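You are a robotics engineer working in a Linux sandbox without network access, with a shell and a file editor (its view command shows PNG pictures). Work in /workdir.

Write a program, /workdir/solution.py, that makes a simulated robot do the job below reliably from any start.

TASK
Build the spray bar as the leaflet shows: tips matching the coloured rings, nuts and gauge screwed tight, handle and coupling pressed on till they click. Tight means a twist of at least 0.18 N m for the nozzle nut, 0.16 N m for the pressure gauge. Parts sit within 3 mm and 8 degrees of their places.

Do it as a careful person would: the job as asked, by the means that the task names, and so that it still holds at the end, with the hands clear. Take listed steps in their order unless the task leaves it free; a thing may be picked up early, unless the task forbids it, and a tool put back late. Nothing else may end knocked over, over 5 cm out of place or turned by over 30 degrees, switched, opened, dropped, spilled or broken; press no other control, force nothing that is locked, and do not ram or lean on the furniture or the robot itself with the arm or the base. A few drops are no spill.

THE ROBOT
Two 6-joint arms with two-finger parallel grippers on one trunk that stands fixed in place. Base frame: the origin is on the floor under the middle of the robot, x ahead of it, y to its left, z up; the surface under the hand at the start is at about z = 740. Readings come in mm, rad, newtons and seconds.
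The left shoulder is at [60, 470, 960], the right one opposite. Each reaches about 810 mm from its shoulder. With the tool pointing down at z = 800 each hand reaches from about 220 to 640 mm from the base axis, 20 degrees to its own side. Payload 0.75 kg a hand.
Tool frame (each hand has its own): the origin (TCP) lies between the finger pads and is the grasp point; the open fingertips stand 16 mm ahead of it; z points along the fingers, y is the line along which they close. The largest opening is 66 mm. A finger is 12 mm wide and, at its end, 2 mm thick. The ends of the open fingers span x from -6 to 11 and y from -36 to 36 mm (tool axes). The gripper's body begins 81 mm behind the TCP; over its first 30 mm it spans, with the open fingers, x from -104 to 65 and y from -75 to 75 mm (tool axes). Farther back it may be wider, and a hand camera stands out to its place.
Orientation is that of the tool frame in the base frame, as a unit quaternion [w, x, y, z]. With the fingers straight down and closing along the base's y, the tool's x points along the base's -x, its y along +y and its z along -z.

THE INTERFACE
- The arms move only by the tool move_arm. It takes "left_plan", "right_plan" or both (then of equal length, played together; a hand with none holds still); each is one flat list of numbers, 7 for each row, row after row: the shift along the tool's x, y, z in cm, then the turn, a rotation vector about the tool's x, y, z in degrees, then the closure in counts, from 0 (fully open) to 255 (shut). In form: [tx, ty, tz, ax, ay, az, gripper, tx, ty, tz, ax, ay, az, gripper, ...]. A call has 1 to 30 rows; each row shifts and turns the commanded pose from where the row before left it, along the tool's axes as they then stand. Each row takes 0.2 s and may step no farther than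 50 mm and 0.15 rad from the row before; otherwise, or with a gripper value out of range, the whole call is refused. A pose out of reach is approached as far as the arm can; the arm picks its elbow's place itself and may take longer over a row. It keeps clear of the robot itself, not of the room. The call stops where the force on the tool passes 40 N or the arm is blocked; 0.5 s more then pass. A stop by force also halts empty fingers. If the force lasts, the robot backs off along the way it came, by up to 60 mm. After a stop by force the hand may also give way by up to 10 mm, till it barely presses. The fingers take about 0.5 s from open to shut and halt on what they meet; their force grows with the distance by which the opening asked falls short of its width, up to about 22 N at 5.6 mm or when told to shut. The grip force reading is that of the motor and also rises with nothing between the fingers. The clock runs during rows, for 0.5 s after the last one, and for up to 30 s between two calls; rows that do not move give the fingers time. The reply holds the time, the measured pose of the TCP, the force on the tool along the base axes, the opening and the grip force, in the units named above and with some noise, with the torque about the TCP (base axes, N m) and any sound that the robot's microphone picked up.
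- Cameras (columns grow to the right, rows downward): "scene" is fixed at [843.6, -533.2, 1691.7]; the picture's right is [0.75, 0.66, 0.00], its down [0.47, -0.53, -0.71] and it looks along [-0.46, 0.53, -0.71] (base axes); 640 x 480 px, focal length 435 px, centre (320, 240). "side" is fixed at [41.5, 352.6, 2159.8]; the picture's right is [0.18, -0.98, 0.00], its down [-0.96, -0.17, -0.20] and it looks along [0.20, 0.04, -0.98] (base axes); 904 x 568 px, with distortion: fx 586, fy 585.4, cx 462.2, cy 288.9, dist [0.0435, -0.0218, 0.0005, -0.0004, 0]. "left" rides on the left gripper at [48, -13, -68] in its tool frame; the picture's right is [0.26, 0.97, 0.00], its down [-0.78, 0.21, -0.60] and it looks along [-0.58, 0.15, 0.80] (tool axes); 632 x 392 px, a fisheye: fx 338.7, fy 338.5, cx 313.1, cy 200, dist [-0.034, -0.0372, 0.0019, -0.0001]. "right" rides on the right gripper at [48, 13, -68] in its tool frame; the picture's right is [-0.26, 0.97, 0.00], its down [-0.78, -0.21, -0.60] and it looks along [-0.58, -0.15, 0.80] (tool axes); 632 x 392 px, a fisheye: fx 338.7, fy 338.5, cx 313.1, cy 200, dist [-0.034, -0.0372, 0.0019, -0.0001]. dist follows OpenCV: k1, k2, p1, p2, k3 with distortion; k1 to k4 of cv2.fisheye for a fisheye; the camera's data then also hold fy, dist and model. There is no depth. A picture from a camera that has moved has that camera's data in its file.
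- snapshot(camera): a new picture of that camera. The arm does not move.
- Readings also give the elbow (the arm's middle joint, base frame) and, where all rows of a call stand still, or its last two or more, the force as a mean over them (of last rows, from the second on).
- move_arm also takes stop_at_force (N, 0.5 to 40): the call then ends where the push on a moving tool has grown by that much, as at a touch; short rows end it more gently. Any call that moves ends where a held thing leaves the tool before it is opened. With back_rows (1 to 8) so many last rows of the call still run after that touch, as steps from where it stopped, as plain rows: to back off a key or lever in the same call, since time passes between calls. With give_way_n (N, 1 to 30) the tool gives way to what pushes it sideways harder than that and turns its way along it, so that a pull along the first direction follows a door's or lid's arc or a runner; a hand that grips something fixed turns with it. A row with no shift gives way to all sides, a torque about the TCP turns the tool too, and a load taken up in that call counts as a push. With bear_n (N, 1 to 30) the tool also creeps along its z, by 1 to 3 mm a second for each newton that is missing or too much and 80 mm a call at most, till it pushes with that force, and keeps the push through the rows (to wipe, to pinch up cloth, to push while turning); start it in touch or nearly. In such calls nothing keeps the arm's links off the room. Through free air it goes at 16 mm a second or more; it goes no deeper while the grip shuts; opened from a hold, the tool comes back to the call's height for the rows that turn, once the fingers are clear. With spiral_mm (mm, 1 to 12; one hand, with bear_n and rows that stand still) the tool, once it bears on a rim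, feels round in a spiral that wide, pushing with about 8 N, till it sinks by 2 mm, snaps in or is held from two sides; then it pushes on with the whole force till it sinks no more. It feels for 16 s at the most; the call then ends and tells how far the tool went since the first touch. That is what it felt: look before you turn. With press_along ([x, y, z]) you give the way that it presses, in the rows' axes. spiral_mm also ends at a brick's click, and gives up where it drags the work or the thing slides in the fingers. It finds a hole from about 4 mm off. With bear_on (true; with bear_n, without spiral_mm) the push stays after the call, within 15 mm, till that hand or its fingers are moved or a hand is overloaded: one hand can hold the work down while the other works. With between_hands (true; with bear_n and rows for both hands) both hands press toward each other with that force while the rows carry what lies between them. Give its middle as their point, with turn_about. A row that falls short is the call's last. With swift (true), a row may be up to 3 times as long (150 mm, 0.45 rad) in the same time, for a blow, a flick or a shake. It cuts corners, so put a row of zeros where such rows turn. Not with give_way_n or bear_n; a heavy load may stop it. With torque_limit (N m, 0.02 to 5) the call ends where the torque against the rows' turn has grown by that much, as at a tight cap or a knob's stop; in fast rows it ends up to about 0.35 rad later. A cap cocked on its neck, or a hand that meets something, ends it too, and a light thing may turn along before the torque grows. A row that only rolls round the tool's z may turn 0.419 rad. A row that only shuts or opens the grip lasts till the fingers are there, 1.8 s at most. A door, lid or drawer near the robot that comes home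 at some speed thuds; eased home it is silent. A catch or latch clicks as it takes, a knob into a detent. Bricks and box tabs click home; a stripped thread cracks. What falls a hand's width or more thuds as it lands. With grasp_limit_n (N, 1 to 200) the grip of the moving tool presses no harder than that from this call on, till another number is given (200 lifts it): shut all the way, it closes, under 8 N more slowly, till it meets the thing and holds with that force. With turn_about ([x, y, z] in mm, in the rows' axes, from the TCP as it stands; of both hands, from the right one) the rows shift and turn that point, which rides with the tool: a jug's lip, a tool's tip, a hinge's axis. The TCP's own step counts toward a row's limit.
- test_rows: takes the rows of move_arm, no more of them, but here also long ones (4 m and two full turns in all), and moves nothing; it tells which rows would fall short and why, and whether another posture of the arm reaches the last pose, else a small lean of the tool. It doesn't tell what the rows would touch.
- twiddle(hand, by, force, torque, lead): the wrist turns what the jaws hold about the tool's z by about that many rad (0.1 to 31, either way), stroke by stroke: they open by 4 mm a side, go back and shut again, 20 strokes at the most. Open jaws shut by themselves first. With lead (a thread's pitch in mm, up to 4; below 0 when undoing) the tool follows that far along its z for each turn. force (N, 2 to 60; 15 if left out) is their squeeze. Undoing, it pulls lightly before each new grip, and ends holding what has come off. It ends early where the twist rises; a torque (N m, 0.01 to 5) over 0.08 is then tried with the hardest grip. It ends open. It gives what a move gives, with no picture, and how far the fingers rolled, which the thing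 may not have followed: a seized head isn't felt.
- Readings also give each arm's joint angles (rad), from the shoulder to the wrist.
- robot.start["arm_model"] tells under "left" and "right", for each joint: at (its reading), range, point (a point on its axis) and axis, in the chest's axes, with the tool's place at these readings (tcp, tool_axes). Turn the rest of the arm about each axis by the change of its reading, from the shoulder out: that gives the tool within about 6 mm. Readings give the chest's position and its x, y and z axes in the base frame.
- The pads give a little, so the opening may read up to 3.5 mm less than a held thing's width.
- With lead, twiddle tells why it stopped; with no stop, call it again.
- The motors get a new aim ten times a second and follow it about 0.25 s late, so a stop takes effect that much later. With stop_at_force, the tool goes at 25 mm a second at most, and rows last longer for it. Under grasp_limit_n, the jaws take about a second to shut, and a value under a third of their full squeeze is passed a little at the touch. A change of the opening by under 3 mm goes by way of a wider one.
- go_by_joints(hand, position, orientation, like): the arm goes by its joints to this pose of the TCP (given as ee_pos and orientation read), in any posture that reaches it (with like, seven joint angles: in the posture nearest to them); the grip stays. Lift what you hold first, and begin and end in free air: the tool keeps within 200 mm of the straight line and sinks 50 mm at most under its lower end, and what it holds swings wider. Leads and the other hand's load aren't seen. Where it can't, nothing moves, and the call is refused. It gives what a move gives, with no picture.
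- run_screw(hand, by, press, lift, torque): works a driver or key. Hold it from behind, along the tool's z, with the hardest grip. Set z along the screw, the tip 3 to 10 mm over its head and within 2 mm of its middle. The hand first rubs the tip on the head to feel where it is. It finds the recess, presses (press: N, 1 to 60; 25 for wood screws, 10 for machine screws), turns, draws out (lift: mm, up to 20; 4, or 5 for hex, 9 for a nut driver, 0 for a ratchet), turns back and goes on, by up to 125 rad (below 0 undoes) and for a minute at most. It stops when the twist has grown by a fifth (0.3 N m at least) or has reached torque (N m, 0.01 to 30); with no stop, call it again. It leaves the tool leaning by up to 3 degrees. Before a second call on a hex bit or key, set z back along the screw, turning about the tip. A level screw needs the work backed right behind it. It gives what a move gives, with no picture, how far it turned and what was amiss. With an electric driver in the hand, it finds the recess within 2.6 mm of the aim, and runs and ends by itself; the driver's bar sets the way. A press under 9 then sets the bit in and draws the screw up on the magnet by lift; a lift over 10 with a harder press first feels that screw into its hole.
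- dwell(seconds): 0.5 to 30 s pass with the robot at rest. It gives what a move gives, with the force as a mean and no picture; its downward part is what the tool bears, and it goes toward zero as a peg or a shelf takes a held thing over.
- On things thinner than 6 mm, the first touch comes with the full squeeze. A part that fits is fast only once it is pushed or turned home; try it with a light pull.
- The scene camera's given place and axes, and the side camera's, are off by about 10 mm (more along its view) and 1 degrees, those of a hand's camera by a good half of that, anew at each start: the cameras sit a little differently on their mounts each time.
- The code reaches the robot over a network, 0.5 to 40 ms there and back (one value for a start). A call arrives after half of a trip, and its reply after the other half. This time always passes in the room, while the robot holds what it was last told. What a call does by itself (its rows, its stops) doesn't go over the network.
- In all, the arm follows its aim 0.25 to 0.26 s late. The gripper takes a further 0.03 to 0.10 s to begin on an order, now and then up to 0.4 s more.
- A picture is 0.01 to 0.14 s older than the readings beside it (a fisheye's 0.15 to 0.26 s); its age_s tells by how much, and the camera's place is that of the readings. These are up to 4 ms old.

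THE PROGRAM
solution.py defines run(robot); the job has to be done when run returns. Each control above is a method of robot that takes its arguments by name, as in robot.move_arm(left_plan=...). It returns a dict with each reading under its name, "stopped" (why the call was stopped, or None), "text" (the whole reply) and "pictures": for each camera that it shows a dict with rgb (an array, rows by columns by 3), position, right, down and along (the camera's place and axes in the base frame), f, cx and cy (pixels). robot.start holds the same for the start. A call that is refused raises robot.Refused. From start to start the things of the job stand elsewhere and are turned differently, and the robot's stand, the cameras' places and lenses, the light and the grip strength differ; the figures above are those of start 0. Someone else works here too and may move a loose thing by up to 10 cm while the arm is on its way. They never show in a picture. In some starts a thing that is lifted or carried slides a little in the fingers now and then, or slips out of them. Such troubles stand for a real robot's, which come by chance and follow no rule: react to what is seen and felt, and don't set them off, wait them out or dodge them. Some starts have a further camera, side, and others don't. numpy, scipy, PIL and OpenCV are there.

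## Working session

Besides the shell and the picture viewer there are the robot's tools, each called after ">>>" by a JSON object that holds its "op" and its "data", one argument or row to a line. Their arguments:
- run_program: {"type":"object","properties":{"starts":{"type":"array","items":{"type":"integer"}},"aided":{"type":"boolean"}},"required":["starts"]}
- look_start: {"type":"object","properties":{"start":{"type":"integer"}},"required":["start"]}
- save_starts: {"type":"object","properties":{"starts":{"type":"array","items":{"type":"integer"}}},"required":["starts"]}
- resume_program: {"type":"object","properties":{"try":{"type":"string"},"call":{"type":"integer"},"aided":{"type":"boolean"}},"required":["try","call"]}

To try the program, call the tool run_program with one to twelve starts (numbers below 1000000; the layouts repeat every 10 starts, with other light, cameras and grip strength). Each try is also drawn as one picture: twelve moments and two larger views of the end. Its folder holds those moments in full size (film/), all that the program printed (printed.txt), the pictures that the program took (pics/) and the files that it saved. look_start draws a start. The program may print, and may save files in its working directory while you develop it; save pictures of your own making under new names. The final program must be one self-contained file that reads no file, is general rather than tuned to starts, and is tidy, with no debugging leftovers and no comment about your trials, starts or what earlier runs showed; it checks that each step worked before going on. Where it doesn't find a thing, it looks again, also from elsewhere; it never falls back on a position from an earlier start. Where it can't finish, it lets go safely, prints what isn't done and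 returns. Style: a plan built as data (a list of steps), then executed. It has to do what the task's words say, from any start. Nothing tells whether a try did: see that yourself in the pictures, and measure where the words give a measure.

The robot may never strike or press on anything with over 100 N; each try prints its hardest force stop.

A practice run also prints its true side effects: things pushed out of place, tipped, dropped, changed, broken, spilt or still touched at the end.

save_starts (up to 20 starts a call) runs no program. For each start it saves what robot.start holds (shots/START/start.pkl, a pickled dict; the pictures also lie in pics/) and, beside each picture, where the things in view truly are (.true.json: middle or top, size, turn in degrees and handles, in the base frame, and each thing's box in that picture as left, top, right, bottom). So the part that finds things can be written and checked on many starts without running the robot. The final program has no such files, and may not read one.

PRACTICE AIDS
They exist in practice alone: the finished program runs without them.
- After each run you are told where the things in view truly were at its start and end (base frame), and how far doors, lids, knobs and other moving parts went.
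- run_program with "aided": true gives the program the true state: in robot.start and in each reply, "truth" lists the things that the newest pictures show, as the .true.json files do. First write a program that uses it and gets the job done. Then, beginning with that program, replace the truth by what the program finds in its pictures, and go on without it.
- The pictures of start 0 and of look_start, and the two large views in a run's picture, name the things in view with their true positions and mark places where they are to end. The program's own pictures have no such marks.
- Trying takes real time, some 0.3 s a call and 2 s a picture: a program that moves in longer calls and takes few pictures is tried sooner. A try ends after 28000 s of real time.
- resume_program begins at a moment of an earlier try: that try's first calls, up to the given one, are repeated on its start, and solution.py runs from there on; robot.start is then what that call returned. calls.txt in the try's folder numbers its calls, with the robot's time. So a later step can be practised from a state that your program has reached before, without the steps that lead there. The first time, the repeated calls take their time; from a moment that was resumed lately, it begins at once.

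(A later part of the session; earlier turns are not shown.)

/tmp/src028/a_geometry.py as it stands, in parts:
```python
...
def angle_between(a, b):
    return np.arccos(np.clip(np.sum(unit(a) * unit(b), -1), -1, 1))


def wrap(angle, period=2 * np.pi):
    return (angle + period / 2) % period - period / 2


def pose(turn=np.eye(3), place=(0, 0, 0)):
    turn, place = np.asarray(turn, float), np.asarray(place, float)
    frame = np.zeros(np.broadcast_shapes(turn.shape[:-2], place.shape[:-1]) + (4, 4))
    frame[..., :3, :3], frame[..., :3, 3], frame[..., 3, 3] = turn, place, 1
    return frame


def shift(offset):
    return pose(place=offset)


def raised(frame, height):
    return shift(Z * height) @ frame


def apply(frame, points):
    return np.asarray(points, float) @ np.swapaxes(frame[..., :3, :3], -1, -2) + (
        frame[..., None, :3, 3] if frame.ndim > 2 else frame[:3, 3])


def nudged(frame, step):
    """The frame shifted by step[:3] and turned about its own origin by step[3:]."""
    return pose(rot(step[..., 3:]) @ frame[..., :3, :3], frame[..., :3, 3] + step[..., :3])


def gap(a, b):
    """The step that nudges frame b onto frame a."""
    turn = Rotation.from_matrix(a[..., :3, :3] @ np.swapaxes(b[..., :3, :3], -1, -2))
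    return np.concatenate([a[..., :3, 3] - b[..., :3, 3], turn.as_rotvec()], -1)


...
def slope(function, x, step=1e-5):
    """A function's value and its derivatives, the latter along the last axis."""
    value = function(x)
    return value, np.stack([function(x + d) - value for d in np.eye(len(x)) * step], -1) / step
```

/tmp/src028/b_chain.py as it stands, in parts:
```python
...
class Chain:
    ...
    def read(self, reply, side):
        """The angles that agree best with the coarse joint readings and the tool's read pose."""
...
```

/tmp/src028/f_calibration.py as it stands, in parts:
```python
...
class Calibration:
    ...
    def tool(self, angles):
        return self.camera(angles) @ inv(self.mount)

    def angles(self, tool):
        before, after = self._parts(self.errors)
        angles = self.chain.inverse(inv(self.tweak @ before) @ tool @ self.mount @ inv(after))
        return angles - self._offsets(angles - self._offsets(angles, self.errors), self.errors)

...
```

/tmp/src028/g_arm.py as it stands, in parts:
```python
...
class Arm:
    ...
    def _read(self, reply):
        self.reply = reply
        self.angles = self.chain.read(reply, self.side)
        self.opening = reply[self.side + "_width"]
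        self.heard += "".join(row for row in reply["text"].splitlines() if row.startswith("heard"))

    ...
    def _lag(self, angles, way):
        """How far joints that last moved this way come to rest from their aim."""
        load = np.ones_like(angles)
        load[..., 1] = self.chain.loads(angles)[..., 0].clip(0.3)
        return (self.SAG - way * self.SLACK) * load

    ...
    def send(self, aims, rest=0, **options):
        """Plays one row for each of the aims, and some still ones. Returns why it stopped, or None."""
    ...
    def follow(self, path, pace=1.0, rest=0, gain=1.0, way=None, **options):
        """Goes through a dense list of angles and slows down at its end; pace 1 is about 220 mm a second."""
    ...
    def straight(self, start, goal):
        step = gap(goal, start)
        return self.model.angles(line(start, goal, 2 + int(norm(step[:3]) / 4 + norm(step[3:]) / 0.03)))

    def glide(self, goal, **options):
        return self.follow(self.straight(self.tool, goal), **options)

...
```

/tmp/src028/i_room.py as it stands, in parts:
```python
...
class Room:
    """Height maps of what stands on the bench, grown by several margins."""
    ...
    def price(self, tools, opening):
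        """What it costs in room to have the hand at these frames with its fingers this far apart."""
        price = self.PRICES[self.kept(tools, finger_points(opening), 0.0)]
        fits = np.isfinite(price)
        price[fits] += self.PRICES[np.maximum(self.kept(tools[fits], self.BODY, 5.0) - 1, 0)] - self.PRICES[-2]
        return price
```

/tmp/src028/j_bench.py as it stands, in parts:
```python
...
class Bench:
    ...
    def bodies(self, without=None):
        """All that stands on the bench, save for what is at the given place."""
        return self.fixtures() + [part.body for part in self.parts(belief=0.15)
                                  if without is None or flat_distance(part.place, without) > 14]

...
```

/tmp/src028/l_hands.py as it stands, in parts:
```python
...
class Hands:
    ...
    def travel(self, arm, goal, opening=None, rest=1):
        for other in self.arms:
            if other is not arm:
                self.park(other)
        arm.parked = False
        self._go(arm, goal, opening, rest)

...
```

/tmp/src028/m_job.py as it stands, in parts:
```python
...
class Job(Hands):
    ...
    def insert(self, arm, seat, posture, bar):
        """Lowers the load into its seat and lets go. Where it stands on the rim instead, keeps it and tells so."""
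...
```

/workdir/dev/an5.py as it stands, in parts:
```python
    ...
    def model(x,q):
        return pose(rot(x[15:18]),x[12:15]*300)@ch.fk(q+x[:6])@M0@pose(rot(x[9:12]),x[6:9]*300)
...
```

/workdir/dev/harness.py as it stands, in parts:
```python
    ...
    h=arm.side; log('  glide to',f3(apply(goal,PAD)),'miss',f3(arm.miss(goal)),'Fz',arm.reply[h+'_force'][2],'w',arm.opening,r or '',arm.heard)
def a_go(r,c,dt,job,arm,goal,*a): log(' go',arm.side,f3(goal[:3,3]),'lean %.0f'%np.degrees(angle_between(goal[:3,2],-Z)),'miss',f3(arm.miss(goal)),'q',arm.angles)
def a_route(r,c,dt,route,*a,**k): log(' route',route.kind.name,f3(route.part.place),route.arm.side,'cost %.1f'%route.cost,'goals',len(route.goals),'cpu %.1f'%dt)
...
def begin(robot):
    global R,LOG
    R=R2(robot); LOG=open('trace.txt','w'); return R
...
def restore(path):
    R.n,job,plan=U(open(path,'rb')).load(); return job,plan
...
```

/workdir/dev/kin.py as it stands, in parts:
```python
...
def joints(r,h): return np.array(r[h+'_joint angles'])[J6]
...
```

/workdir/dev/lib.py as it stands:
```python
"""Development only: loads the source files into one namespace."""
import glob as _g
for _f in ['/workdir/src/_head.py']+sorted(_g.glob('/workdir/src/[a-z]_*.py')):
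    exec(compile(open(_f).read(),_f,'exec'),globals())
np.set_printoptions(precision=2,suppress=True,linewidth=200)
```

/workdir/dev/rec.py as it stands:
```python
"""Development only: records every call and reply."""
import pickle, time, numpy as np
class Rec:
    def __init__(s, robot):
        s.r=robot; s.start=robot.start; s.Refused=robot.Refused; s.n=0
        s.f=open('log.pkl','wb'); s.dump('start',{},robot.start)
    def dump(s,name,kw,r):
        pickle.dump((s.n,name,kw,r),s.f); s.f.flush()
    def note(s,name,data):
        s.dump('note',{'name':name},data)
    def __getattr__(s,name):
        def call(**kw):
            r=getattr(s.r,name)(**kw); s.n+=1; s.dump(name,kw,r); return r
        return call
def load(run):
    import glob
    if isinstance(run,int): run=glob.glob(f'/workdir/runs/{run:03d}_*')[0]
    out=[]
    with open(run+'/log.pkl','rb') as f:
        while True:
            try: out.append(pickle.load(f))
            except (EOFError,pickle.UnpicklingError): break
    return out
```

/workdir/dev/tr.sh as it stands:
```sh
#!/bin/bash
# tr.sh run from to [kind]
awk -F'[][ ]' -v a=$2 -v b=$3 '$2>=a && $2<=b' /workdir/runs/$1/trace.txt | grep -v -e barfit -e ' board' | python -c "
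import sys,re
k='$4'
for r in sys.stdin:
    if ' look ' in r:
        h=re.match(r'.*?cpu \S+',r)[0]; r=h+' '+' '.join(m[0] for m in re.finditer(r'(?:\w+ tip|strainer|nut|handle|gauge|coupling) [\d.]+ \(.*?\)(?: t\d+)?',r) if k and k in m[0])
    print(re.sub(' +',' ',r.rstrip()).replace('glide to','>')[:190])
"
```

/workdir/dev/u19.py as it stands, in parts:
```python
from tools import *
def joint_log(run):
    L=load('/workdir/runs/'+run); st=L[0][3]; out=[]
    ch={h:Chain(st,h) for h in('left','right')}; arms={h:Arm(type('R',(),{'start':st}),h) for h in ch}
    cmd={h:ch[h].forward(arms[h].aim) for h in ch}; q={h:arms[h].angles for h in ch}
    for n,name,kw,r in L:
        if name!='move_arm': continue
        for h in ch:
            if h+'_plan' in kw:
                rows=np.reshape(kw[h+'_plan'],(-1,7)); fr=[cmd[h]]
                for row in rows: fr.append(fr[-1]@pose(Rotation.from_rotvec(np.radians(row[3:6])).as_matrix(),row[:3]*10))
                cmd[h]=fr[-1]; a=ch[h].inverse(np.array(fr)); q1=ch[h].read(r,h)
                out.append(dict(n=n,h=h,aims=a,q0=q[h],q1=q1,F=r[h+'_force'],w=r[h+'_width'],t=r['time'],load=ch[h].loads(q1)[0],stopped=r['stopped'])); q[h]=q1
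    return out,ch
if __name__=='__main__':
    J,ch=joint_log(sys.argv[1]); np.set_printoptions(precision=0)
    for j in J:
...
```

```bash
cd /workdir; cat > dev/u21.py <<'E'
from tools import *
D=pickle.load(open('/tmp/joints.pkl','rb'))
np.set_printoptions(precision=1)
Q=np.array([j['q1'] for j in D]); dq=np.array([j['q1']-j['q0'] for j in D])*1000
still=np.array([np.abs(np.ptp(j['aims'],axis=0)).max()<3e-4 for j in D]); free=np.array([j['w']>20 and abs(j['F'][2])<12 for j in D])
R=np.array([j['run'] for j in D]); H=np.array([j['h'] for j in D])
for k,name,bins in((4,'q4',[0,.5,.6,.8,1,1.2,1.4,2]),(2,'q2',[0,.6,.8,1,1.4,2.4])):
    for a,b in zip(bins,bins[1:]):
        m=still&(Q[:,k]>a)&(Q[:,k]<=b)
        if m.sum()>2: print(name,a,b,m.sum(),'med|dq|',np.median(np.abs(dq[m]),0),'rms',np.sqrt((dq[m]**2).mean(0)))
# lag residual where a joint moved clearly one way at the end
L=np.array([wrap(j['q1']-j['aims'][-1],2*np.pi) for j in D])*1000
last=np.array([j['aims'][-1]-j['aims'][0] for j in D])*1000
mono=np.array([np.abs(np.abs(np.diff(j['aims'],axis=0)).sum(0)-np.abs(j['aims'][-1]-j['aims'][0]))<1e-3 for j in D])
for run in sorted(set(R)):
  for h in('left','right'):
    s=''
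    for k in range(6):
        for sg in(1,-1):
            m=(R==run)&(H==h)&free&mono[:,k]&(sg*last[:,k]>[12,50,35,20,20,20][k])&(np.abs(last).max(1)<400)
            s+=' %5.1f/%4.1f'%(np.median(L[m,k]),1.48*np.median(np.abs(L[m,k]-np.median(L[m,k])))) if m.sum()>2 else '     -/   -'
        s+=' |'
    print(run[4:],h[0],s)
E
python dev/u21.py
```

```text
q4 0 0.5 39 med|dq| [0.3 0.5 1.1 6.3 2.9 6.7] rms [ 1.2  2.2  3.3  8.2  4.7 10.1]
q4 0.5 0.6 28 med|dq| [0.7 0.6 1.  2.8 1.3 3.8] rms [1.2 1.7 2.2 4.7 4.  5.4]
q4 0.6 0.8 53 med|dq| [0.4 0.4 0.6 2.9 1.2 2.8] rms [1.2 1.5 2.2 4.6 3.7 5.6]
q4 0.8 1 93 med|dq| [0.3 0.5 1.2 1.5 2.2 2. ] rms [0.9 2.3 4.9 2.9 5.6 4.5]
q4 1 1.2 204 med|dq| [0.3 0.4 1.  0.9 2.2 1.2] rms [0.8 2.  4.5 2.4 5.  3.5]
q4 1.2 1.4 142 med|dq| [0.3 0.5 1.3 1.  2.1 1.5] rms [1.  2.  4.5 2.1 4.6 2.9]
q4 1.4 2 36 med|dq| [0.4 0.6 0.9 1.  1.3 0.5] rms [0.9 1.9 4.2 1.5 3.4 2.3]
q2 0 0.6 116 med|dq| [0.3 0.6 2.  1.6 2.7 2.2] rms [0.8 2.5 6.  4.3 5.7 5.2]
q2 0.6 0.8 158 med|dq| [0.3 0.6 1.9 2.1 3.3 2.1] rms [1.  2.5 5.4 3.7 5.8 4.9]
q2 0.8 1 77 med|dq| [0.2 0.4 0.7 1.2 2.2 1. ] rms [0.6 1.3 3.1 2.1 4.8 3.2]
q2 1 1.4 142 med|dq| [0.3 0.3 0.7 1.  1.3 1.3] rms [1.  1.4 2.5 2.4 3.2 3.4]
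q2 1.4 2.4 102 med|dq| [0.6 0.5 0.5 0.9 1.1 1.7] rms [1.2 1.8 2.1 4.1 3.3 5.2]
start41 l    1.0/ 0.6   7.1/ 3.0 | -49.4/ 6.0  -9.6/ 5.4 |  -7.5/ 4.0   7.7/11.5 |  -7.0/ 3.9  -3.5/ 4.5 |  -0.2/ 3.9   8.5/ 6.2 |   2.7/ 6.9   5.7/ 5.0 |
start41 r   -0.0/ 2.3   3.9/ 1.0 | -38.0/ 4.6  -5.4/ 4.4 |     -/   -  13.2/ 6.1 |     -/   -   1.8/ 2.6 |  -4.9/ 5.3   4.0/ 5.2 |   0.1/ 5.5   6.6/ 0.5 |
start52 l   -4.8/ 1.0   0.5/ 4.1 | -35.3/ 8.9  -6.2/ 5.3 |   0.9/ 8.5  24.5/15.4 |   0.1/ 3.1   1.0/ 4.2 |  -3.6/ 8.0   1.3/ 5.7 |  -8.2/ 4.8  -1.4/ 5.0 |
start52 r   -2.0/ 2.8   5.0/ 5.1 | -36.4/ 8.3  -9.4/ 4.4 | -12.0/ 8.8  11.6/13.2 |  -1.1/ 6.2   3.4/ 4.5 |  -5.0/ 5.6   3.2/ 6.4 |  -3.1/ 6.6   5.6/ 6.3 |
start45 l   -2.1/ 2.1   2.6/ 1.7 | -43.3/ 4.2  -5.8/ 2.4 |  -9.5/10.0   0.4/ 7.4 |  -9.1/ 3.4  -1.4/ 7.7 |   6.2/ 6.3   8.9/ 6.8 |  -2.0/ 4.2   5.2/ 5.9 |
start45 r   -3.8/ 1.7   4.9/ 2.2 | -38.7/ 6.1  -8.8/ 5.5 | -14.1/ 4.2   1.1/ 5.1 |  -3.5/ 7.6   1.8/ 4.4 |  -0.1/ 5.5   9.2/ 6.1 |  -7.4/ 8.6   4.9/ 4.0 |
start48 l   -5.1/ 1.5   0.6/ 1.4 | -44.9/ 9.4  -8.6/ 5.0 | -14.5/15.9  -1.5/10.2 |  -2.9/ 5.8   6.6/ 7.3 |   6.8/ 7.1   8.9/ 8.1 | -10.0/11.0   2.9/12.5 |
start48 r    1.9/ 3.3   5.3/ 0.4 | -32.9/ 5.8  -3.4/ 4.5 |  -0.7/ 6.4  15.6/10.3 |  -7.0/ 2.4   3.3/ 2.7 |  -5.6/10.1   1.5/ 4.8 |   2.5/ 7.8   9.8/ 8.4 |
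start51 l   -2.8/ 1.3   2.8/ 1.6 | -46.9/ 3.8  -8.5/ 4.6 | -10.3/ 5.5   0.3/ 2.8 |   5.3/ 6.2   5.2/ 7.4 |   2.7/ 5.4   8.1/ 6.2 |  -5.7/ 5.1  -3.3/ 8.9 |
start51 r   -2.4/ 2.4  -1.4/ 2.0 | -44.7/ 6.9  -4.7/ 3.1 |  -7.7/ 4.5   5.1/ 8.5 |  -0.8/ 1.4   4.0/ 0.4 |   4.1/ 4.5   5.5/ 3.0 |  -3.2/ 1.3  -0.2/ 4.6 |
start64 l   -5.8/ 2.3  -0.3/ 1.6 | -52.2/ 8.5 -13.1/ 8.0 | -23.5/12.8 -12.8/ 9.5 | -12.5/13.8   4.0/ 7.4 |   7.5/ 7.4  13.9/ 9.3 |  -3.3/ 6.3   7.1/14.3 |
start64 r    1.8/ 4.7   4.5/ 1.1 | -35.9/ 4.6  -5.4/ 3.6 |  -3.6/ 8.9  12.6/ 9.6 |  -3.6/ 3.3   4.8/ 3.2 |  -3.7/ 7.3   2.0/ 8.1 |  -1.5/ 4.8   0.9/ 5.7 |
```

```bash
cd /workdir; bash dev/tr.sh 028_start64 412 490 | cut -c1-150
```

```text
[412 730s] look left bar (-0.6 -1.5 0.3) -0.37 cpu 1.0
[412 730s] route nut (-38.5 422.3 11.5) left cost 3.3 goals 1 cpu 0.9
[413 735s] go left (1.9 455.7 101.0) lean 34 miss (3.4 -0.0 1.2) q [ 0.02 0.51 0.82 -0.31 1.74 2.57]
[414 735s] look left bar (-0.6 -1.5 0.0) -0.37 cpu 1.1
[415 738s] > (-42.0 419.4 58.7) miss (-1.7 0.4 -1.2) Fz -4.7 w 44.9
[416 739s] > (-42.0 419.4 21.7) miss (1.9 -0.7 2.3) Fz 3.8 w 44.9
[417 741s] > (-42.0 419.4 13.7) miss (-0.3 -0.4 -0.2) Fz 4.6 w 44.9
[418 742s] closed 30.0 7.4 (-43.6 418.9 11.8)
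[419 743s] closed 29.2 27.9 (-43.6 418.9 11.8)
[420 745s] > (-43.6 418.9 51.8) miss (0.5 0.3 -1.4) Fz -6.6 w 29.2
[421 749s] go left (-1.4 -0.0 147.1) lean 35 miss (-2.9 3.5 -1.8) q [-0.8 0.46 0.58 -0.16 0.89 0.39]
[422 749s] load (7.0 0.2 11.2) change (0.3 0.2 -1.3) (-0.1 0.1 0.2) wide 0.72/51
[422 749s] look left bar (0.4 -0.9 -0.5) 0.17 cpu 0.2
[423 750s] > (2.7 -6.0 124.0) miss (1.3 -1.8 2.2) Fz 0.8 w 29.2
[424 751s] > (2.7 -6.0 116.0) miss (-0.7 0.3 -3.3) Fz 3.8 w 29.2
[425 752s] > (2.7 -6.0 101.4) miss (0.5 -0.2 0.3) Fz 4.2 w 29.6
[426 754s] > (2.7 -6.0 93.4) miss (2.3 -2.1 6.8) Fz 5.1 w 29.6
[427 755s] > (2.7 -6.0 108.4) miss (-1.4 1.5 -3.9) Fz -6.1 w 29.6
[428 756s] > (2.7 -6.0 101.4) miss (-1.2 0.5 -1.0) Fz 4.2 w 29.6
[429 758s] > (2.7 -6.0 93.4) miss (-0.7 -0.4 -1.1) Fz 2.7 w 29.6
[430 759s] > (2.7 -6.0 82.9) miss (1.8 -1.5 5.0) Fz 9.8 w 29.2
[431 760s] > (4.4 -7.6 131.0) miss (0.5 0.2 0.2) Fz -6.3 w 29.2
[432 762s] go left (-1.1 -0.9 146.3) lean 35 miss (1.5 -0.4 2.2) q [-0.8 0.43 0.54 -0.15 0.89 0.37]
[433 762s] load (7.0 -0.1 10.8) change (0.1 -0.2 -0.4) (0.3 5.1 -1.1) wide 0.68/52
[433 762s] look left bar (0.9 -2.1 -0.2) 0.05 cpu 0.2
[434 764s] > (3.9 -8.3 124.5) miss (-1.5 0.3 -3.7) Fz -2.3 w 29.2
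[435 765s] > (3.9 -8.3 116.5) miss (-0.3 -0.3 0.8) Fz 3.6 w 29.2
[436 766s] > (3.9 -8.3 101.9) miss (-0.1 -0.2 1.4) Fz 3.5 w 29.2
[437 768s] > (3.9 -8.3 93.9) miss (-1.5 1.7 -5.1) Fz 2.4 w 29.2
[438 769s] > (3.9 -8.3 108.9) miss (4.7 -1.7 6.1) Fz -6.0 w 29.2
[439 770s] > (3.9 -8.3 101.9) miss (-1.3 1.8 -1.3) Fz 3.9 w 29.2
[440 771s] > (3.9 -8.3 93.9) miss (1.1 -2.9 7.5) Fz 3.3 w 29.2
[441 773s] > (3.9 -8.3 108.9) miss (-2.0 1.6 -8.2) Fz -5.5 w 29.2
[442 774s] > (3.9 -8.3 101.9) miss (0.7 -2.0 3.9) Fz 0.6 w 29.2
[443 775s] > (3.9 -8.3 93.9) miss (-0.4 0.9 -0.8) Fz 5.5 w 29.2
[444 776s] > (3.9 -8.3 83.4) miss (1.0 0.2 9.5) Fz 13.1 w 29.2
[445 778s] > (5.0 -8.1 136.0) miss (-0.6 0.0 -1.6) Fz -6.7 w 29.2
[446 780s] go left (-1.4 -0.2 145.9) lean 40 miss (-0.7 2.1 -2.4) q [-0.8 0.5 0.72 -0.21 0.71 0.46]
[447 780s] load (7.0 -0.1 10.9) change (-0.1 0.0 0.1) (-0.2 0.6 0.6) wide 0.70/52
[447 780s] look left bar (0.9 -2.1 -0.0) 0.05 cpu 0.4
[448 781s] > (5.7 -7.5 124.8) miss (-1.5 1.0 -2.4) Fz 1.8 w 29.2
[449 783s] > (5.7 -7.5 116.8) miss (2.4 -2.3 3.2) Fz 2.1 w 29.2
[450 784s] > (5.7 -7.5 131.8) miss (1.1 1.3 2.1) Fz -7.2 w 29.2
[451 785s] > (5.7 -7.5 124.8) miss (-1.7 0.2 -2.4) Fz 3.0 w 29.2
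[452 786s] > (5.7 -7.5 116.8) miss (-0.6 1.2 -3.5) Fz 2.2 w 29.2
[453 788s] > (5.7 -7.5 102.2) miss (3.2 -3.1 9.1) Fz 6.6 w 29.2
[454 789s] > (5.7 -7.5 94.2) miss (-1.0 0.5 -2.8) Fz 2.3 w 29.2
[455 790s] > (5.7 -7.5 83.7) miss (0.5 -1.3 4.6) Fz 6.7 w 29.2
[456 792s] > (5.7 -7.5 80.7) miss (0.6 -1.4 7.3) Fz 10.4 w 29.2
[457 793s] > (6.3 -8.9 131.2) miss (-0.7 -0.2 -1.0) Fz -6.8 w 29.2
[458 795s] go left (-1.5 0.1 145.9) lean 41 miss (0.1 1.4 -2.0) q [-0.79 0.51 0.73 -0.24 0.69 0.47]
[459 795s] load (6.8 -0.1 14.3) change (-0.2 -0.1 3.4) (0.0 13.0 -0.3) wide 0.65/54
[459 795s] look left bar (0.8 -1.9 0.0) -0.09 cpu 0.4
[460 799s] go left (-7.8 0.5 147.0) lean 54 miss (0.2 -1.6 2.9) q [-1.01 0.5 0.81 1. 0.73 -1.25]
[461 799s] load (7.1 0.7 14.3) change (0.3 0.8 -0.0) (-0.1 0.2 0.7) wide 0.56/53
[461 799s] look left bar (0.8 -1.9 0.0) -0.09 cpu 0.4
[462 800s] > (2.8 -3.5 128.4) miss (-0.2 -1.0 1.0) Fz 4.7 w 29.2
[463 802s] > (2.8 -3.5 120.4) miss (-0.8 1.3 -4.2) Fz 2.0 w 29.2
[464 803s] > (2.8 -3.5 105.8) miss (0.6 0.1 2.6) Fz 4.2 w 29.2
[465 804s] > (2.8 -3.5 97.8) miss (1.2 0.8 2.6) Fz 5.3 w 29.2
[466 806s] > (2.8 -3.5 87.3) miss (2.6 -0.2 4.7) Fz 8.0 w 29.2
[467 807s] > (5.4 -3.7 135.1) miss (-0.1 -3.4 -1.1) Fz -6.1 w 29.2
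[468 809s] go left (-7.8 -0.2 147.3) lean 54 miss (-2.0 1.7 -3.9) q [-1.01 0.5 0.83 1. 0.72 -1.26]
[469 809s] load (7.1 0.8 14.3) change (0.0 0.1 -0.0) (0.1 -0.0 -0.4) wide 0.65/54
[469 809s] look left bar (0.1 -0.8 0.2) 1.04 cpu 0.6
[470 811s] > (3.6 -1.9 128.7) miss (2.3 0.1 4.5) Fz 1.5 w 29.2
[471 812s] > (3.6 -1.9 120.7) miss (0.2 1.2 -1.4) Fz 4.1 w 29.2
[472 814s] > (3.6 -1.9 106.1) miss (-0.5 0.3 -1.7) Fz 3.4 w 29.2
[473 815s] > (3.6 -1.9 98.1) miss (-0.5 -0.5 0.7) Fz 3.6 w 29.2
[474 816s] > (3.6 -1.9 87.6) miss (0.9 -1.2 5.7) Fz 6.5 w 29.2
[475 818s] > (3.6 -1.9 84.6) miss (1.3 -1.2 6.1) Fz 7.1 w 29.2
[476 819s] > (4.9 -3.1 133.8) miss (-0.4 -2.4 2.4) Fz -5.1 w 29.2
[477 821s] go left (-7.9 -0.4 147.3) lean 54 miss (-0.7 0.7 -4.1) q [-1.01 0.49 0.82 0.99 0.73 -1.24]
[478 821s] load (7.1 0.9 14.3) change (-0.0 0.1 0.0) (0.0 0.0 -0.2) wide 0.69/54
[478 821s] look left bar (0.3 0.5 0.3) 0.45 cpu 0.2
[479 822s] > (3.5 -3.3 128.8) miss (0.2 0.3 3.4) Fz 2.4 w 29.2
[480 824s] > (3.5 -3.3 120.8) miss (-1.2 0.2 -1.3) Fz 3.5 w 29.2
[481 825s] > (3.5 -3.3 106.2) miss (-0.9 -0.7 -0.6) Fz 4.3 w 29.2
[482 826s] > (3.5 -3.3 98.2) miss (0.3 0.0 -1.0) Fz 3.2 w 29.2
[483 828s] > (3.5 -3.3 87.7) miss (1.1 0.4 2.7) Fz 5.3 w 29.2
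[484 829s] > (3.5 -3.3 84.7) miss (1.5 0.3 5.2) Fz 8.5 w 29.2
[487 833s] > (6.3 -2.3 133.3) miss (0.1 -2.0 1.1) Fz -7.1 w 45.2
[488 833s] look left bar (0.3 0.6 0.6) 0.20 cpu 0.1
[488 833s] mounted nut (-0.1 0.1 85.0) 0.76/40 (-0.2 0.4 85.4) tilt 0.3
[488 833s] STEP tighten the nut on nozzle 3
[489 837s] go left (-191.3 462.6 243.3) lean 2 miss (0.9 1.1 -2.3) q [-0.14 1.63 1.9 -0. 1.29 -0.13]
[490 840s] go right (0.3 -1.3 139.3) lean 30 miss (-1.0 -0.8 0.2) q [ 0.61 0.43 0.51 0.47 1.26 -1.08]
```

```bash
cd /workdir; cat > dev/x1.py <<'E'
import harness
from harness import *
def trim(arm,goal,point,joints=(3,4,5)):
    joints=list(joints)
    def f(d):
        a=arm.angles.copy(); a[joints]+=d; t=arm.model.tool(a)
        return np.r_[(apply(t,point)-apply(goal,point))/0.5,gap(t,goal)[3:]/0.02]
    miss,rate=slope(f,np.zeros(len(joints))); a=arm.angles.copy(); a[joints]-=np.linalg.lstsq(rate,miss,rcond=None)[0]
    return arm.follow(np.linspace(arm.angles,a,4)[1:],pace=0.15,gain=0)
def run(robot):
    R=begin(robot); job,plan=restore('/workdir/runs/028_start51/ck13.pkl'); job.robot=R
    arm=job.arms[1]; b=job.bench
    q=np.array([-0.595,0.36,0.56,-0.5,0.6,0.55]); goal=arm.model.tool(q); print(goal[:3,3],np.degrees(angle_between(goal[:3,2],-Z)))
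    goal=pose(goal[:3,:3],goal[:3,3]*(1,1,0)+Z*110); print(arm.model.angles(goal))
    job.travel(arm,raised(goal,45),27); np.set_printoptions(precision=1)
    def show(tag): print(tag,arm.miss(goal)@goal[:3,:3],end=' ')
    job.glide(arm,raised(goal,8),pace=.4); job.glide(arm,goal,pace=.15)
    q0=arm.angles
    for k in range(8):
        arm.send([arm.aim+1e-4*(k%2)],rest=1); print('still',1000*(arm.angles-q0),arm.miss(goal)@goal[:3,:3])
    for k in range(4):
        arm._read(R.dwell(seconds=2)); print('dwell',1000*(arm.angles-q0),arm.miss(goal)@goal[:3,:3])
    for k in range(10):
        job.glide(arm,raised(goal,15),pace=.4); job.glide(arm,raised(goal,8),pace=.4); job.glide(arm,goal,pace=.15); show('land')
        trim(arm,goal,PAD); show('trim'); trim(arm,goal,PAD); show('trim'); print()
    for k in range(8):
        job.glide(arm,raised(goal,40),pace=.4,gain=0); job.glide(arm,goal,pace=.15,gain=0); show('long')
    print()
E
cp solution.py dev/stub.py; cat > solution.py <<'E'
import sys; sys.path.insert(0,'/workdir/dev')
from x1 import run
E
```

```text
(no output)
```

>>> {"op": "resume_program", "data": {
  "try": "028_start51",
  "call": 13
}}

```text
start 51: the program ran to its end; ended at 138 s after 81 calls; force stops 0; side effects: none; picture: runs/029_start51/film.png
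truly, at the start (base frame, mm): nozzle strainer middle [398.0, 362.0, 764.0], turned 109.0 degrees; red spray tip middle [616.0, 7.0, 759.0], turned 15.0 degrees; nozzle strainer middle [399.0, 459.0, 756.0], turned 32.0 degrees; yellow spray tip middle [353.0, -351.0, 759.0], turned -123.0 degrees; nozzle strainer middle [438.0, 7.0, 764.0], turned 101.0 degrees; blue spray tip middle [318.0, -190.0, 759.0], turned -80.0 degrees; nozzle strainer middle [342.0, 270.0, 764.0], turned -167.0 degrees; yellow spray tip middle [423.0, -35.0, 759.0], turned -20.0 degrees; nozzle strainer middle [596.0, 213.0, 764.0], turned -70.0 degrees; red spray tip middle [392.0, -97.0, 759.0], turned -23.0 degrees; nozzle nut middle [675.0, 178.0, 752.0], turned 45.0 degrees; nozzle nut middle [432.0, 302.0, 760.0], turned -144.0 degrees; nozzle nut middle [357.0, 95.0, 760.0], turned -19.0 degrees; nozzle nut middle [695.0, 256.0, 752.0], turned 89.0 degrees; nozzle nut middle [523.0, 378.0, 760.0], turned -177.0 degrees; pressure gauge middle [589.0, -481.0, 771.0], turned 81.0 degrees
truly, at the end (base frame, mm): nozzle strainer middle [398.0, 362.0, 764.0], turned 109.0 degrees; red spray tip middle [616.0, 7.0, 759.0], turned 15.0 degrees; nozzle strainer middle [399.0, 459.0, 756.0], turned 32.0 degrees; yellow spray tip middle [353.0, -351.0, 759.0], turned -123.0 degrees; nozzle strainer middle [438.0, 7.0, 764.0], turned 101.0 degrees; blue spray tip middle [318.0, -190.0, 759.0], turned -80.0 degrees; nozzle strainer middle [342.0, 270.0, 764.0], turned -167.0 degrees; yellow spray tip middle [423.0, -35.0, 759.0], turned -20.0 degrees; nozzle strainer middle [596.0, 213.0, 764.0], turned -70.0 degrees; red spray tip middle [392.0, -97.0, 759.0], turned -23.0 degrees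; nozzle nut middle [675.0, 178.0, 752.0], turned 45.0 degrees; nozzle nut middle [432.0, 302.0, 760.0], turned -144.0 degrees; nozzle nut middle [357.0, 95.0, 760.0], turned -19.0 degrees; nozzle nut middle [695.0, 256.0, 752.0], turned 89.0 degrees; nozzle nut middle [523.0, 378.0, 760.0], turned -177.0 degrees; pressure gauge middle [589.0, -481.0, 771.0], turned 81.0 degrees
[ 99.7   92.37 128.98] 49.369204379520895
[-0.6   0.34  0.58 -0.53  0.56  0.58]
still [-0.1 -0.3  0.2 -0.  -0.1  0.1] [3.4 0.5 1.3]
still [-0.2 -1.  -0.4 -0.1 -0.1 -0.4] [3.6 0.4 1.5]
still [ 0.  -1.4 -0.3 -0.5 -0.7 -1. ] [3.8 0.6 1.7]
still [-0.  -1.6 -0.4 -0.1 -0.4 -0.2] [3.9 0.5 1.7]
still [-0.2 -2.  -0.6 -0.1 -0.7 -0.2] [4.  0.5 1.9]
still [-0.1 -2.2 -0.7 -1.   0.1  0. ] [4.2 0.3 2. ]
still [-0.6 -2.7 -0.4 -1.7 -0.9 -0.7] [ 4.3 -0.1  2.3]
still [-0.6 -2.9 -0.2 -1.4 -0.5  0.2] [ 4.6 -0.1  2.4]
dwell [-0.6 -3.1  1.  -1.5 -1.   0.5] [ 5.2 -0.1  2.6]
dwell [-0.7 -3.4  1.5 -1.5 -0.4  0.3] [ 5.8 -0.4  2.8]
dwell [-0.7 -4.   1.8 -2.2 -0.5  0.4] [ 6.2 -0.5  3.1]
dwell [-0.8 -3.9  3.3 -2.  -1.1 -0.8] [ 6.7 -0.6  3.3]
land [-6.4 -0.2 -3.1] trim [-1.2  1.2 -3.4] trim [-0.7 -0.9 -3.3] 
land [ 2.2 -0.5  0.6] trim [ 5.8 -0.7  2.6] trim [2.6 0.5 2.6] 
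land [-8.1  1.1 -2.7] trim [ 3.6 -0.2 -0.9] trim [ 1.   0.1 -0.7] 
land [-4.2  1.6 -2.5] trim [-0.8  0.2 -1.5] trim [-0.7  0.  -1.3] 
land [-4.8  0.8 -1.7] trim [ 4.9  0.3 -0. ] trim [ 1.9 -0.9  0.2] 
land [ 0.6 -1.5  1.2] trim [1.3 0.2 1.6] trim [ 3.  -0.2  3. ] 
land [ 2.1 -2.7 -0.8] trim [3.8 1.  0.9] trim [4.2 0.6 2.6] 
land [ 2.5 -1.3  1.3] trim [0.4 0.9 1.9] trim [1.1 1.6 2.3] 
land [ 0.8 -1.8  1.2] trim [ 2.3 -0.6  2.2] trim [ 0.8 -0.3  2.9] 
land [ 4.3 -1.4  2.2] trim [ 3.7 -0.1  3. ] trim [1.9 1.  3.1] 
long [-0.8  1.1 -1.1] long [-1.4  0.1 -1.2] long [-1.3  1.5 -1.5] long [-0.6  0.9 -0.6] long [-1.8  1.2 -1.5] long [-0.1  0.8 -0.9] long [-1.8  2.2 -1.1] long [-0.7  1.5 -0.5]
```

```bash
cd /workdir; python - <<'E'
import re
s=open('dev/u19.py').read()
s=s.replace("def joint_log(run):\n    L=load('/workdir/runs/'+run);","def joint_log(run,base=None,call=0):\n    L=load('/workdir/runs/'+run)\n    if base: L=[e for e in load('/workdir/runs/'+base) if e[0]<=call]+L[1:]\n   ")
s=s.replace("joint_log(sys.argv[1])","joint_log(sys.argv[1],*([sys.argv[4],int(sys.argv[5])] if len(sys.argv)>4 else []))")
open('dev/u19.py','w').write(s)
E
python dev/u19.py 029_start51 14 95 028_start51 13 | sed -e 's/last \[[^]]*\]//' -e 's/load.*//'
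```

```text
14 l 10 daim [ 133. -463. -271. -584. -798. 1080.]  dq [ 131. -460. -259. -577. -799. 1074.] lag [-5. -8. 14.  5.  2. -2.] 
15 l 5 daim [  1. -44.  51. -47. -71.  54.]  dq [  3. -50.  17. -42. -57.  49.] lag [ -3. -14. -20.  10.  16.  -7.] 
16 l 4 daim [ -6.  -6.  20. -17. -29.  19.]  dq [ -0. -10.  17.  -9. -22.  10.] lag [  3. -18. -22.  17.  24. -15.] 
17 l 2 daim [0. 0. 0. 0. 0. 0.]  dq [-0. -0.  0. -0. -0.  0.] lag [  3. -18. -22.  17.  24. -15.] 
18 l 2 daim [0. 0. 0. 0. 0. 0.]  dq [-0. -1. -1. -0. -0. -0.] lag [  3. -19. -23.  17.  23. -15.] 
19 l 2 daim [0. 0. 0. 0. 0. 0.]  dq [ 0. -0.  0. -0. -1. -1.] lag [  3. -20. -23.  17.  23. -16.] 
20 l 2 daim [0. 0. 0. 0. 0. 0.]  dq [-0. -0. -0.  0.  0.  1.] lag [  3. -20. -23.  17.  23. -15.] 
21 l 2 daim [0. 0. 0. 0. 0. 0.]  dq [-0. -0. -0. -0. -0. -0.] lag [  3. -20. -23.  17.  23. -15.] 
22 l 2 daim [0. 0. 0. 0. 0. 0.]  dq [ 0. -0. -0. -1.  1.  0.] lag [  3. -21. -23.  16.  24. -15.] 
23 l 2 daim [0. 0. 0. 0. 0. 0.]  dq [-1. -0.  0. -1. -1. -1.] lag [  3. -21. -23.  15.  23. -16.] 
24 l 2 daim [0. 0. 0. 0. 0. 0.]  dq [-0. -0.  0.  0.  0.  1.] lag [  2. -21. -23.  16.  23. -15.] 
29 l 4 daim [  0.  60. -20.  19.  25. -22.]  dq [ -1.  21. -21.  27.  24. -29.] lag [  1. -60. -25.  24.  22. -23.] 
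30 l 3 daim [ -0. -39.  31. -28. -21.  30.]  dq [ -0.   2.  47. -40. -39.  41.] lag [  1. -19.  -9.  11.   4. -12.] 
31 l 3 daim [ -0. -16. -39.  13.  14. -10.]  dq [ -0. -14. -38.  12.  21.  -7.] lag [  1. -17.  -8.  10.  12.  -9.] 
32 l 4 daim [ -0.  -0.  -0.  35.  23. -35.]  dq [ -0.  -0.  -1.  39.  18. -40.] lag [  1. -18.  -9.  14.   7. -14.] 
33 l 3 daim [-0. -0. -0. -5.  2.  5.]  dq [ -0.  -1.  -2. -11.   9.   9.] lag [  1. -18. -11.   8.  14.  -9.] 
34 l 3 daim [  4.  51.  24. -19. -18.  15.]  dq [ -0.  17.  17. -16. -17.  17.] lag [ -2. -52. -18.  11.  15.  -7.] 
35 l 3 daim [  1. -40. -21.  -5.  -9.   3.]  dq [  0.  -9. -21.  -2.  -4.  -5.] lag [ -3. -21. -18.  15.  20. -15.] 
36 l 5 daim [  1. -11.  39. -15. -19.  21.]  dq [  0.  -6.  38. -22. -31.  27.] lag [ -3. -16. -18.   8.   8.  -9.] 
37 l 3 daim [ 0. -0. -0. -8. -9.  9.]  dq [ 0. -5.  0.  3.  1. -5.] lag [ -3. -21. -18.  20.  18. -23.] 
38 l 4 daim [  0.   0.   0. -15. -13.  14.]  dq [  0.  -0.   0. -10. -15.  15.] lag [ -3. -21. -18.  24.  16. -22.] 
39 l 4 daim [  0.  49. -44.  58.  69. -61.]  dq [  1.  18. -29.  45.  55. -49.] lag [ -3. -52.  -3.  11.   2. -10.] 
40 l 3 daim [ -0. -39.  24. -26. -21.  25.]  dq [ -0.  -1.  17. -27. -17.  29.] lag [ -3. -13. -10.  10.   6.  -7.] 
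41 l 4 daim [ -0. -16. -21.  -4. -13.   4.]  dq [  0. -17. -25.  -4.  -5.   4.] lag [ -2. -14. -14.  10.  14.  -7.] 
42 l 5 daim [ -0.  -0.  -0.  41.  40. -40.]  dq [ -0.  -5.  -0.  36.  36. -37.] lag [ -2. -19. -14.   5.  10.  -4.] 
43 l 4 daim [  0.  -0.  -0. -20. -19.  19.]  dq [-0. -2. -5. -6. -6.  6.] lag [ -3. -22. -19.  19.  23. -17.] 
44 l 4 daim [ 0. 53. 26.  3.  1. -6.]  dq [ 0. 16. 14. -8. -1.  4.] lag [ -2. -58. -32.   9.  21.  -7.] 
45 l 3 daim [ -0.   3.   8. -11. -21.  14.]  dq [  0.  13.  26. -13. -30.  16.] lag [ -2. -49. -14.   7.  11.  -5.] 
46 l 4 daim [ -5. -53. -31.  -9.  -5.  11.]  dq [ -0. -17. -19.  -1.  -2.  -1.] lag [  2. -13.  -2.  15.  15. -17.] 
47 l 4 daim [ -0.   0.   0.  17.  27. -12.]  dq [-0. -5. -7.  7. 18. -4.] lag [  2. -18. -10.   6.   6.  -8.] 
48 l 3 daim [-0. -0. -0.  0.  1. -1.]  dq [-0.  0.  1. -3. -2.  3.] lag [  2. -18.  -8.   3.   3.  -5.] 
49 l 3 daim [ 0. 50. 15.  2.  3. -6.]  dq [  0.  18.   5.  15.  10. -17.] lag [  2. -49. -18.  15.  10. -16.] 
50 l 3 daim [ -0. -40.  -1. -23. -20.  23.]  dq [ -0.  -9.  -1. -20.  -6.  26.] lag [  2. -19. -18.  18.  23. -13.] 
51 l 4 daim [ -0.  -8.   8.  -9. -23.   5.]  dq [ -0.  -3.   9. -16. -32.   9.] lag [  2. -14. -17.  11.  14.  -8.] 
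52 l 4 daim [ -0.  -0.  -0.  27.  27. -22.]  dq [  0.  -4.   2.  33.  25. -28.] lag [  2. -18. -15.  16.  12. -14.] 
53 l 4 daim [ -0.  -0.  -0. -21. -20.  20.]  dq [ -0.  -1.  -1. -23.  -9.  20.] lag [  2. -19. -16.  14.  23. -15.] 
54 l 4 daim [  0.  50. -27.  30.  37. -34.]  dq [  0.  19. -15.  26.  22. -28.] lag [  2. -49.  -5.  10.   8. -10.] 
55 l 3 daim [ -0. -42.  24. -22. -20.  25.]  dq [ -1. -10.   2.  -7.  -9.   6.] lag [  1. -17. -28.  25.  19. -28.] 
56 l 4 daim [  4.  -9.  12. -21. -19.  27.]  dq [  0. -13.   9. -30. -17.  43.] lag [ -3. -21. -30.  17.  21. -12.] 
57 l 3 daim [ -0.  -0.  -0.  15.  -6. -23.]  dq [  0.  -1.   2.   9.  -7. -19.] lag [ -2. -21. -29.  11.  21.  -8.] 
58 l 3 daim [  0.  -0.  -0. -14.  -4.  14.]  dq [ -0.   0.  11. -12. -14.   6.] lag [ -3. -21. -18.  13.  12. -16.] 
59 l 4 daim [  0.  59. -22.  37.  42. -39.]  dq [  0.  27.  -8.  33.  31. -36.] lag [ -3. -53.  -4.  10.   2. -13.] 
60 l 3 daim [ -0. -45.  -7. -16.   0.  25.]  dq [ -0. -11. -14. -10.   9.  20.] lag [ -3. -19. -11.  16.  11. -17.] 
61 l 4 daim [ -0. -12.  30. -12. -21.  12.]  dq [  0.  -4.  30. -29. -24.  34.] lag [ -3. -11. -11.  -1.   9.   4.] 
62 l 3 daim [ -0.  -0.  -0.  15. -15. -18.]  dq [  0.  -4.  -0.  21. -14. -28.] lag [ -2. -15. -11.   6.  10.  -6.] 
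63 l 4 daim [ -0.   0.   0. -21. -10.  20.]  dq [-0. -6. -5. -7. -2.  9.] lag [ -2. -21. -16.  20.  18. -17.] 
64 l 4 daim [  0.  45. -47.  52.  61. -55.]  dq [  0.  12. -36.  42.  52. -43.] lag [ -3. -54.  -5.  10.   9.  -6.] 
65 l 3 daim [ -0.   0.  34. -34. -27.  34.]  dq [  0.   2.  10. -21. -17.  18.] lag [ -2. -52. -30.  23.  19. -22.] 
66 l 4 daim [ -0. -46.  11. -18. -18.  22.]  dq [  0. -14.  19. -33. -20.  41.] lag [ -2. -19. -22.   7.  17.  -3.] 
67 l 3 daim [  0.   0.   0.  -4. -13.   0.]  dq [  1.  -1.   3.  -9. -21.   3.] lag [ -1. -20. -18.   2.   9.  -0.] 
68 l 3 daim [ -0.   0.   0. -14.   0.  14.]  dq [-0. -1. -1.  8. -0. -9.] lag [ -1. -21. -19.  25.   8. -23.] 
69 l 4 daim [ -4.  56. -32.  62.  48. -64.]  dq [  0.  20. -22.  41.  48. -45.] lag [  4. -57.  -8.   4.   8.  -5.] 
70 l 3 daim [ -2. -39.  24. -20. -17.  25.]  dq [-3. -1.  3. -2. -6.  9.] lag [  3. -19. -30.  23.  20. -21.] 
71 l 4 daim [  6. -16.  10. -24. -19.  25.]  dq [ -0. -20.   5. -27. -15.  25.] lag [ -3. -23. -35.  20.  25. -21.] 
72 l 3 daim [ -0.  -0.  -0.  15.  -8. -13.]  dq [  1.  -0.   7.  -4. -10.   4.] lag [ -2. -23. -28.   1.  22.  -4.] 
73 l 3 daim [ -0.   0.   0. -28. -12.  27.]  dq [  0.   0.   7. -20. -18.  26.] lag [ -2. -23. -21.   9.  16.  -5.] 
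74 l 4 daim [  0.  60. -19.  44.  48. -46.]  dq [ -0.  27.  -6.  38.  40. -41.] lag [ -2. -56.  -9.   3.   8.  -0.] 
75 l 3 daim [ -0. -44.  -7.   0.  -9.  -3.]  dq [-0. -2. -3.  1. -7. -3.] lag [ -2. -14.  -5.   4.  11.  -0.] 
76 l 5 daim [ -0. -20.  20. -19. -10.  20.]  dq [  0. -25.   4. -16.  -6.  16.] lag [ -2. -18. -21.   6.  15.  -4.] 
77 l 4 daim [ -0.   0.   0. -13. -20.  14.]  dq [  1.  -2.   2.  -9. -12.  11.] lag [ -1. -20. -19.  10.  23.  -7.] 
78 l 4 daim [  0.   0.   0. -16.  -6.  16.]  dq [  0.   0.   1.  -4. -11.   2.] lag [ -1. -20. -18.  22.  17. -21.] 
79 l 5 daim [  -3.   87.  -58.   95.  109. -103.]  dq [  0.  52. -44.  75.  99. -85.] lag [  3. -55.  -4.   2.   7.  -2.] 
80 l 8 daim [ -0. -82.  57. -62. -88.  72.]  dq [ -1. -43.  40. -46. -80.  58.] lag [  2. -16. -21.  18.  15. -16.] 
81 l 5 daim [  0.  82. -57.  62.  88. -72.]  dq [ -1.  50. -25.  47.  68. -59.] lag [  0. -48.  10.   3.  -4.  -4.] 
82 l 8 daim [  5. -82.  57. -62. -88.  72.]  dq [  0. -47.  32. -56. -75.  68.] lag [ -4. -13. -14.   9.   9.  -8.] 
83 l 5 daim [  0.  82. -57.  62.  88. -72.]  dq [  1.  39. -54.  55.  91. -65.] lag [ -3. -56. -12.   3.  12.  -2.] 
84 l 8 daim [ -0. -82.  57. -62. -88.  72.]  dq [  0. -40.  48. -49. -84.  60.] lag [ -3. -15. -21.  15.  16. -13.] 
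85 l 5 daim [  0.  82. -57.  62.  88. -72.]  dq [  0.  49. -38.  52.  78. -65.] lag [ -3. -48.  -3.   6.   6.  -7.] 
86 l 9 daim [ -5. -82.  56. -62. -88.  72.]  dq [ -0. -48.  45. -65. -87.  80.] lag [  2. -14. -14.   2.   6.   1.] 
87 l 5 daim [  0.  82. -57.  62.  88. -72.]  dq [ -1.  48. -37.  66.  79. -76.] lag [  1. -48.   6.   6.  -3.  -3.] 
88 l 8 daim [ -0. -82.  57. -62. -88.  72.]  dq [ -0. -48.  29. -49. -71.  61.] lag [  1. -14. -21.  19.  14. -14.] 
89 l 5 daim [  5.  82. -56.  62.  88. -72.]  dq [  0.  47. -29.  48.  73. -63.] lag [ -4. -50.   6.   5.  -1.  -5.] 
90 l 8 daim [ -0. -82.  57. -62. -88.  72.]  dq [  0. -49.  28. -47. -68.  57.] lag [ -4. -17. -22.  20.  19. -20.] 
91 l 5 daim [  0.  82. -57.  62.  88. -72.]  dq [  1.  44. -42.  54.  77. -70.] lag [ -3. -55.  -8.  13.   8. -18.] 
92 l 8 daim [ -0. -82.  57. -62. -88.  72.]  dq [ -0. -44.  40. -52. -83.  66.] lag [ -3. -17. -25.  22.  13. -23.] 
93 l 5 daim [  0.  82. -57.  62.  88. -72.]  dq [  1.  46. -43.  49.  86. -57.] lag [ -3. -54. -11.   9.  12.  -9.] 
94 l 9 daim [ -5. -82.  56. -62. -88.  72.]  dq [ -1. -48.  40. -47. -81.  55.] lag [  1. -19. -27.  24.  18. -25.] 
```

```bash
cd /workdir; cat src/a_geometry.py | sed -n 1,83p; cat > dev/x2.py <<'E'
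import harness
from harness import *
MODE={'B':False,'og':0.3}
old_follow=Arm.follow
def follow(self,path,pace=1.0,rest=0,gain=1.0,way=None,**options):
    if not MODE['B']: return old_follow(self,path,pace,rest,gain,way,**options)
    real=self.angles; self.angles=self.aim+self._lag(self.aim,self.way)
    stopped=old_follow(self,path,pace,rest,0,way,**options)
    lag=self._lag(self.aim,self.way); believed=self.model.tool(self.aim+lag)
    off=gap(self.tool,believed)*gain*np.repeat([1,MODE['og']],3)
    self.aim=self.aim+self.model.angles(nudged(believed,off))-self.model.angles(believed)
    return stopped
def glide(self,goal,**options):
    start=self.model.tool(self.aim+self._lag(self.aim,self.way)) if MODE['B'] else self.tool
    return self.follow(self.straight(start,goal),**options)
Arm.follow,Arm.glide=follow,glide
def slanted(arm,goal,h,rate):
    a=arm.model.angles(np.array([raised(goal,8),raised(goal,-8)])); s=np.sign(a[1,2]-a[0,2]-0.004)
    up=raised(goal,h); nominal=(arm.model.angles(goal)-arm.model.angles(up))[2]
    need=max(rate*h-s*nominal,0); out=np.array([np.cos(a[0,0]),np.sin(a[0,0]),0])
    return shift(out*s*need*300*np.sin(a[0,2]/2))@up
def run(robot):
    R=begin(robot); job,plan=restore('/workdir/runs/028_start51/ck13.pkl'); job.robot=R
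    arm=job.arms[1]; rng=np.random.default_rng(1); room=Room(job.bench.bodies()); np.set_printoptions(precision=1)
    P={'far pick':([-.12,.3,.56,-.5,.55,.55],40),'far seat':([-.12,.4,.56,-.16,.9,.39],95),'near pick':([-.1,1.0,1.5,0,1.07,.5],40),'mid seat':([-.12,.6,.8,0,1.4,1.],100)}
    for name,(q,z) in P.items():
        goal=arm.model.tool(np.array(q)); goal=pose(goal[:3,:3],goal[:3,3]*(1,1,0)+Z*(z+12))
        print(name,goal[:3,3],'lean %.0f'%np.degrees(angle_between(goal[:3,2],-Z)),arm.model.angles(goal)[1:3]*100,room.price(raised(goal,-10)[None],27))
        res={}
        for k in range(5):
            for v in 'ABCD':
                MODE['B']=v!='A'
                arm.glide(shift(rng.uniform(-20,20,3)*(1,1,.3)+(-25,0,85))@goal,pace=1) if k or v!='A' else job.travel(arm,raised(goal,85),27)
                if v in 'AB': arm.glide(raised(goal,45),pace=.7); arm.glide(raised(goal,8),pace=.4); arm.glide(goal,pace=.15)
                if v=='C': arm.glide(slanted(arm,goal,45,.0015),pace=.7); arm.glide(slanted(arm,goal,9,.002),pace=.3); arm.glide(goal,pace=.15)
                if v=='D': arm.glide(slanted(arm,goal,45,.0015),pace=.7); arm.glide(slanted(arm,goal,14,.0015),pace=.15); arm.glide(goal,pace=.15,gain=0)
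                m=arm.miss(goal); arm.glide(raised(goal,-10),pace=.12,gain=0); res.setdefault(v,[]).append(np.r_[m,arm.miss(raised(goal,-10))])
        for v,r in res.items(): r=np.array(r); print(' ',v,'mean',r.mean(0),'rms',np.sqrt((r**2).mean(0)),'max',np.abs(r).max(0))
E
cat > solution.py <<'E'
import sys; sys.path.insert(0,'/workdir/dev')
from x2 import run
E
```

```text
# ---------------------------------------------------------------- geometry

X, Y, Z = np.eye(3)
DOWN = np.diag([-1.0, 1.0, -1.0])


def unit(v):
    v = np.asarray(v, float)
    return v / (np.linalg.norm(v, axis=-1, keepdims=True) + 1e-12)


def rot(v):
    return Rotation.from_rotvec(np.asarray(v, float)).as_matrix()


def spin(axis, angle):
    """Rotation matrices about one axis, for an angle or an array of angles."""
    k = np.cross(np.eye(3), axis)
    angle = np.asarray(angle, float)[..., None, None]
    return np.eye(3) + np.sin(angle) * k + (1 - np.cos(angle)) * (k @ k)


def nearest_rotation(matrix):
    u, _, v = np.linalg.svd(matrix)
    return u @ v


def angle_between(a, b):
    return np.arccos(np.clip(np.sum(unit(a) * unit(b), -1), -1, 1))


def wrap(angle, period=2 * np.pi):
    return (angle + period / 2) % period - period / 2


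def pose(turn=np.eye(3), place=(0, 0, 0)):
    turn, place = np.asarray(turn, float), np.asarray(place, float)
    frame = np.zeros(np.broadcast_shapes(turn.shape[:-2], place.shape[:-1]) + (4, 4))
    frame[..., :3, :3], frame[..., :3, 3], frame[..., 3, 3] = turn, place, 1
    return frame


def shift(offset):
    return pose(place=offset)


def raised(frame, height):
    return shift(Z * height) @ frame


def apply(frame, points):
    return np.asarray(points, float) @ np.swapaxes(frame[..., :3, :3], -1, -2) + (
        frame[..., None, :3, 3] if frame.ndim > 2 else frame[:3, 3])


def nudged(frame, step):
    """The frame shifted by step[:3] and turned about its own origin by step[3:]."""
    return pose(rot(step[..., 3:]) @ frame[..., :3, :3], frame[..., :3, 3] + step[..., :3])


def gap(a, b):
    """The step that nudges frame b onto frame a."""
    turn = Rotation.from_matrix(a[..., :3, :3] @ np.swapaxes(b[..., :3, :3], -1, -2))
    return np.concatenate([a[..., :3, 3] - b[..., :3, 3], turn.as_rotvec()], -1)


def line(a, b, count):
    """So many frames on the straight way from a to b, without a itself."""
    return nudged(a, np.linspace(0, 1, count + 1)[1:, None] * gap(b, a))


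def turned_about(point, turn):
    return pose(turn, point - turn @ point)


def flat_distance(a, b):
    return np.linalg.norm(np.asarray(a)[..., :2] - np.asarray(b)[..., :2], axis=-1)


def slope(function, x, step=1e-5):
    """A function's value and its derivatives, the latter along the last axis."""
    value = function(x)
    return value, np.stack([function(x + d) - value for d in np.eye(len(x)) * step], -1) / step
```

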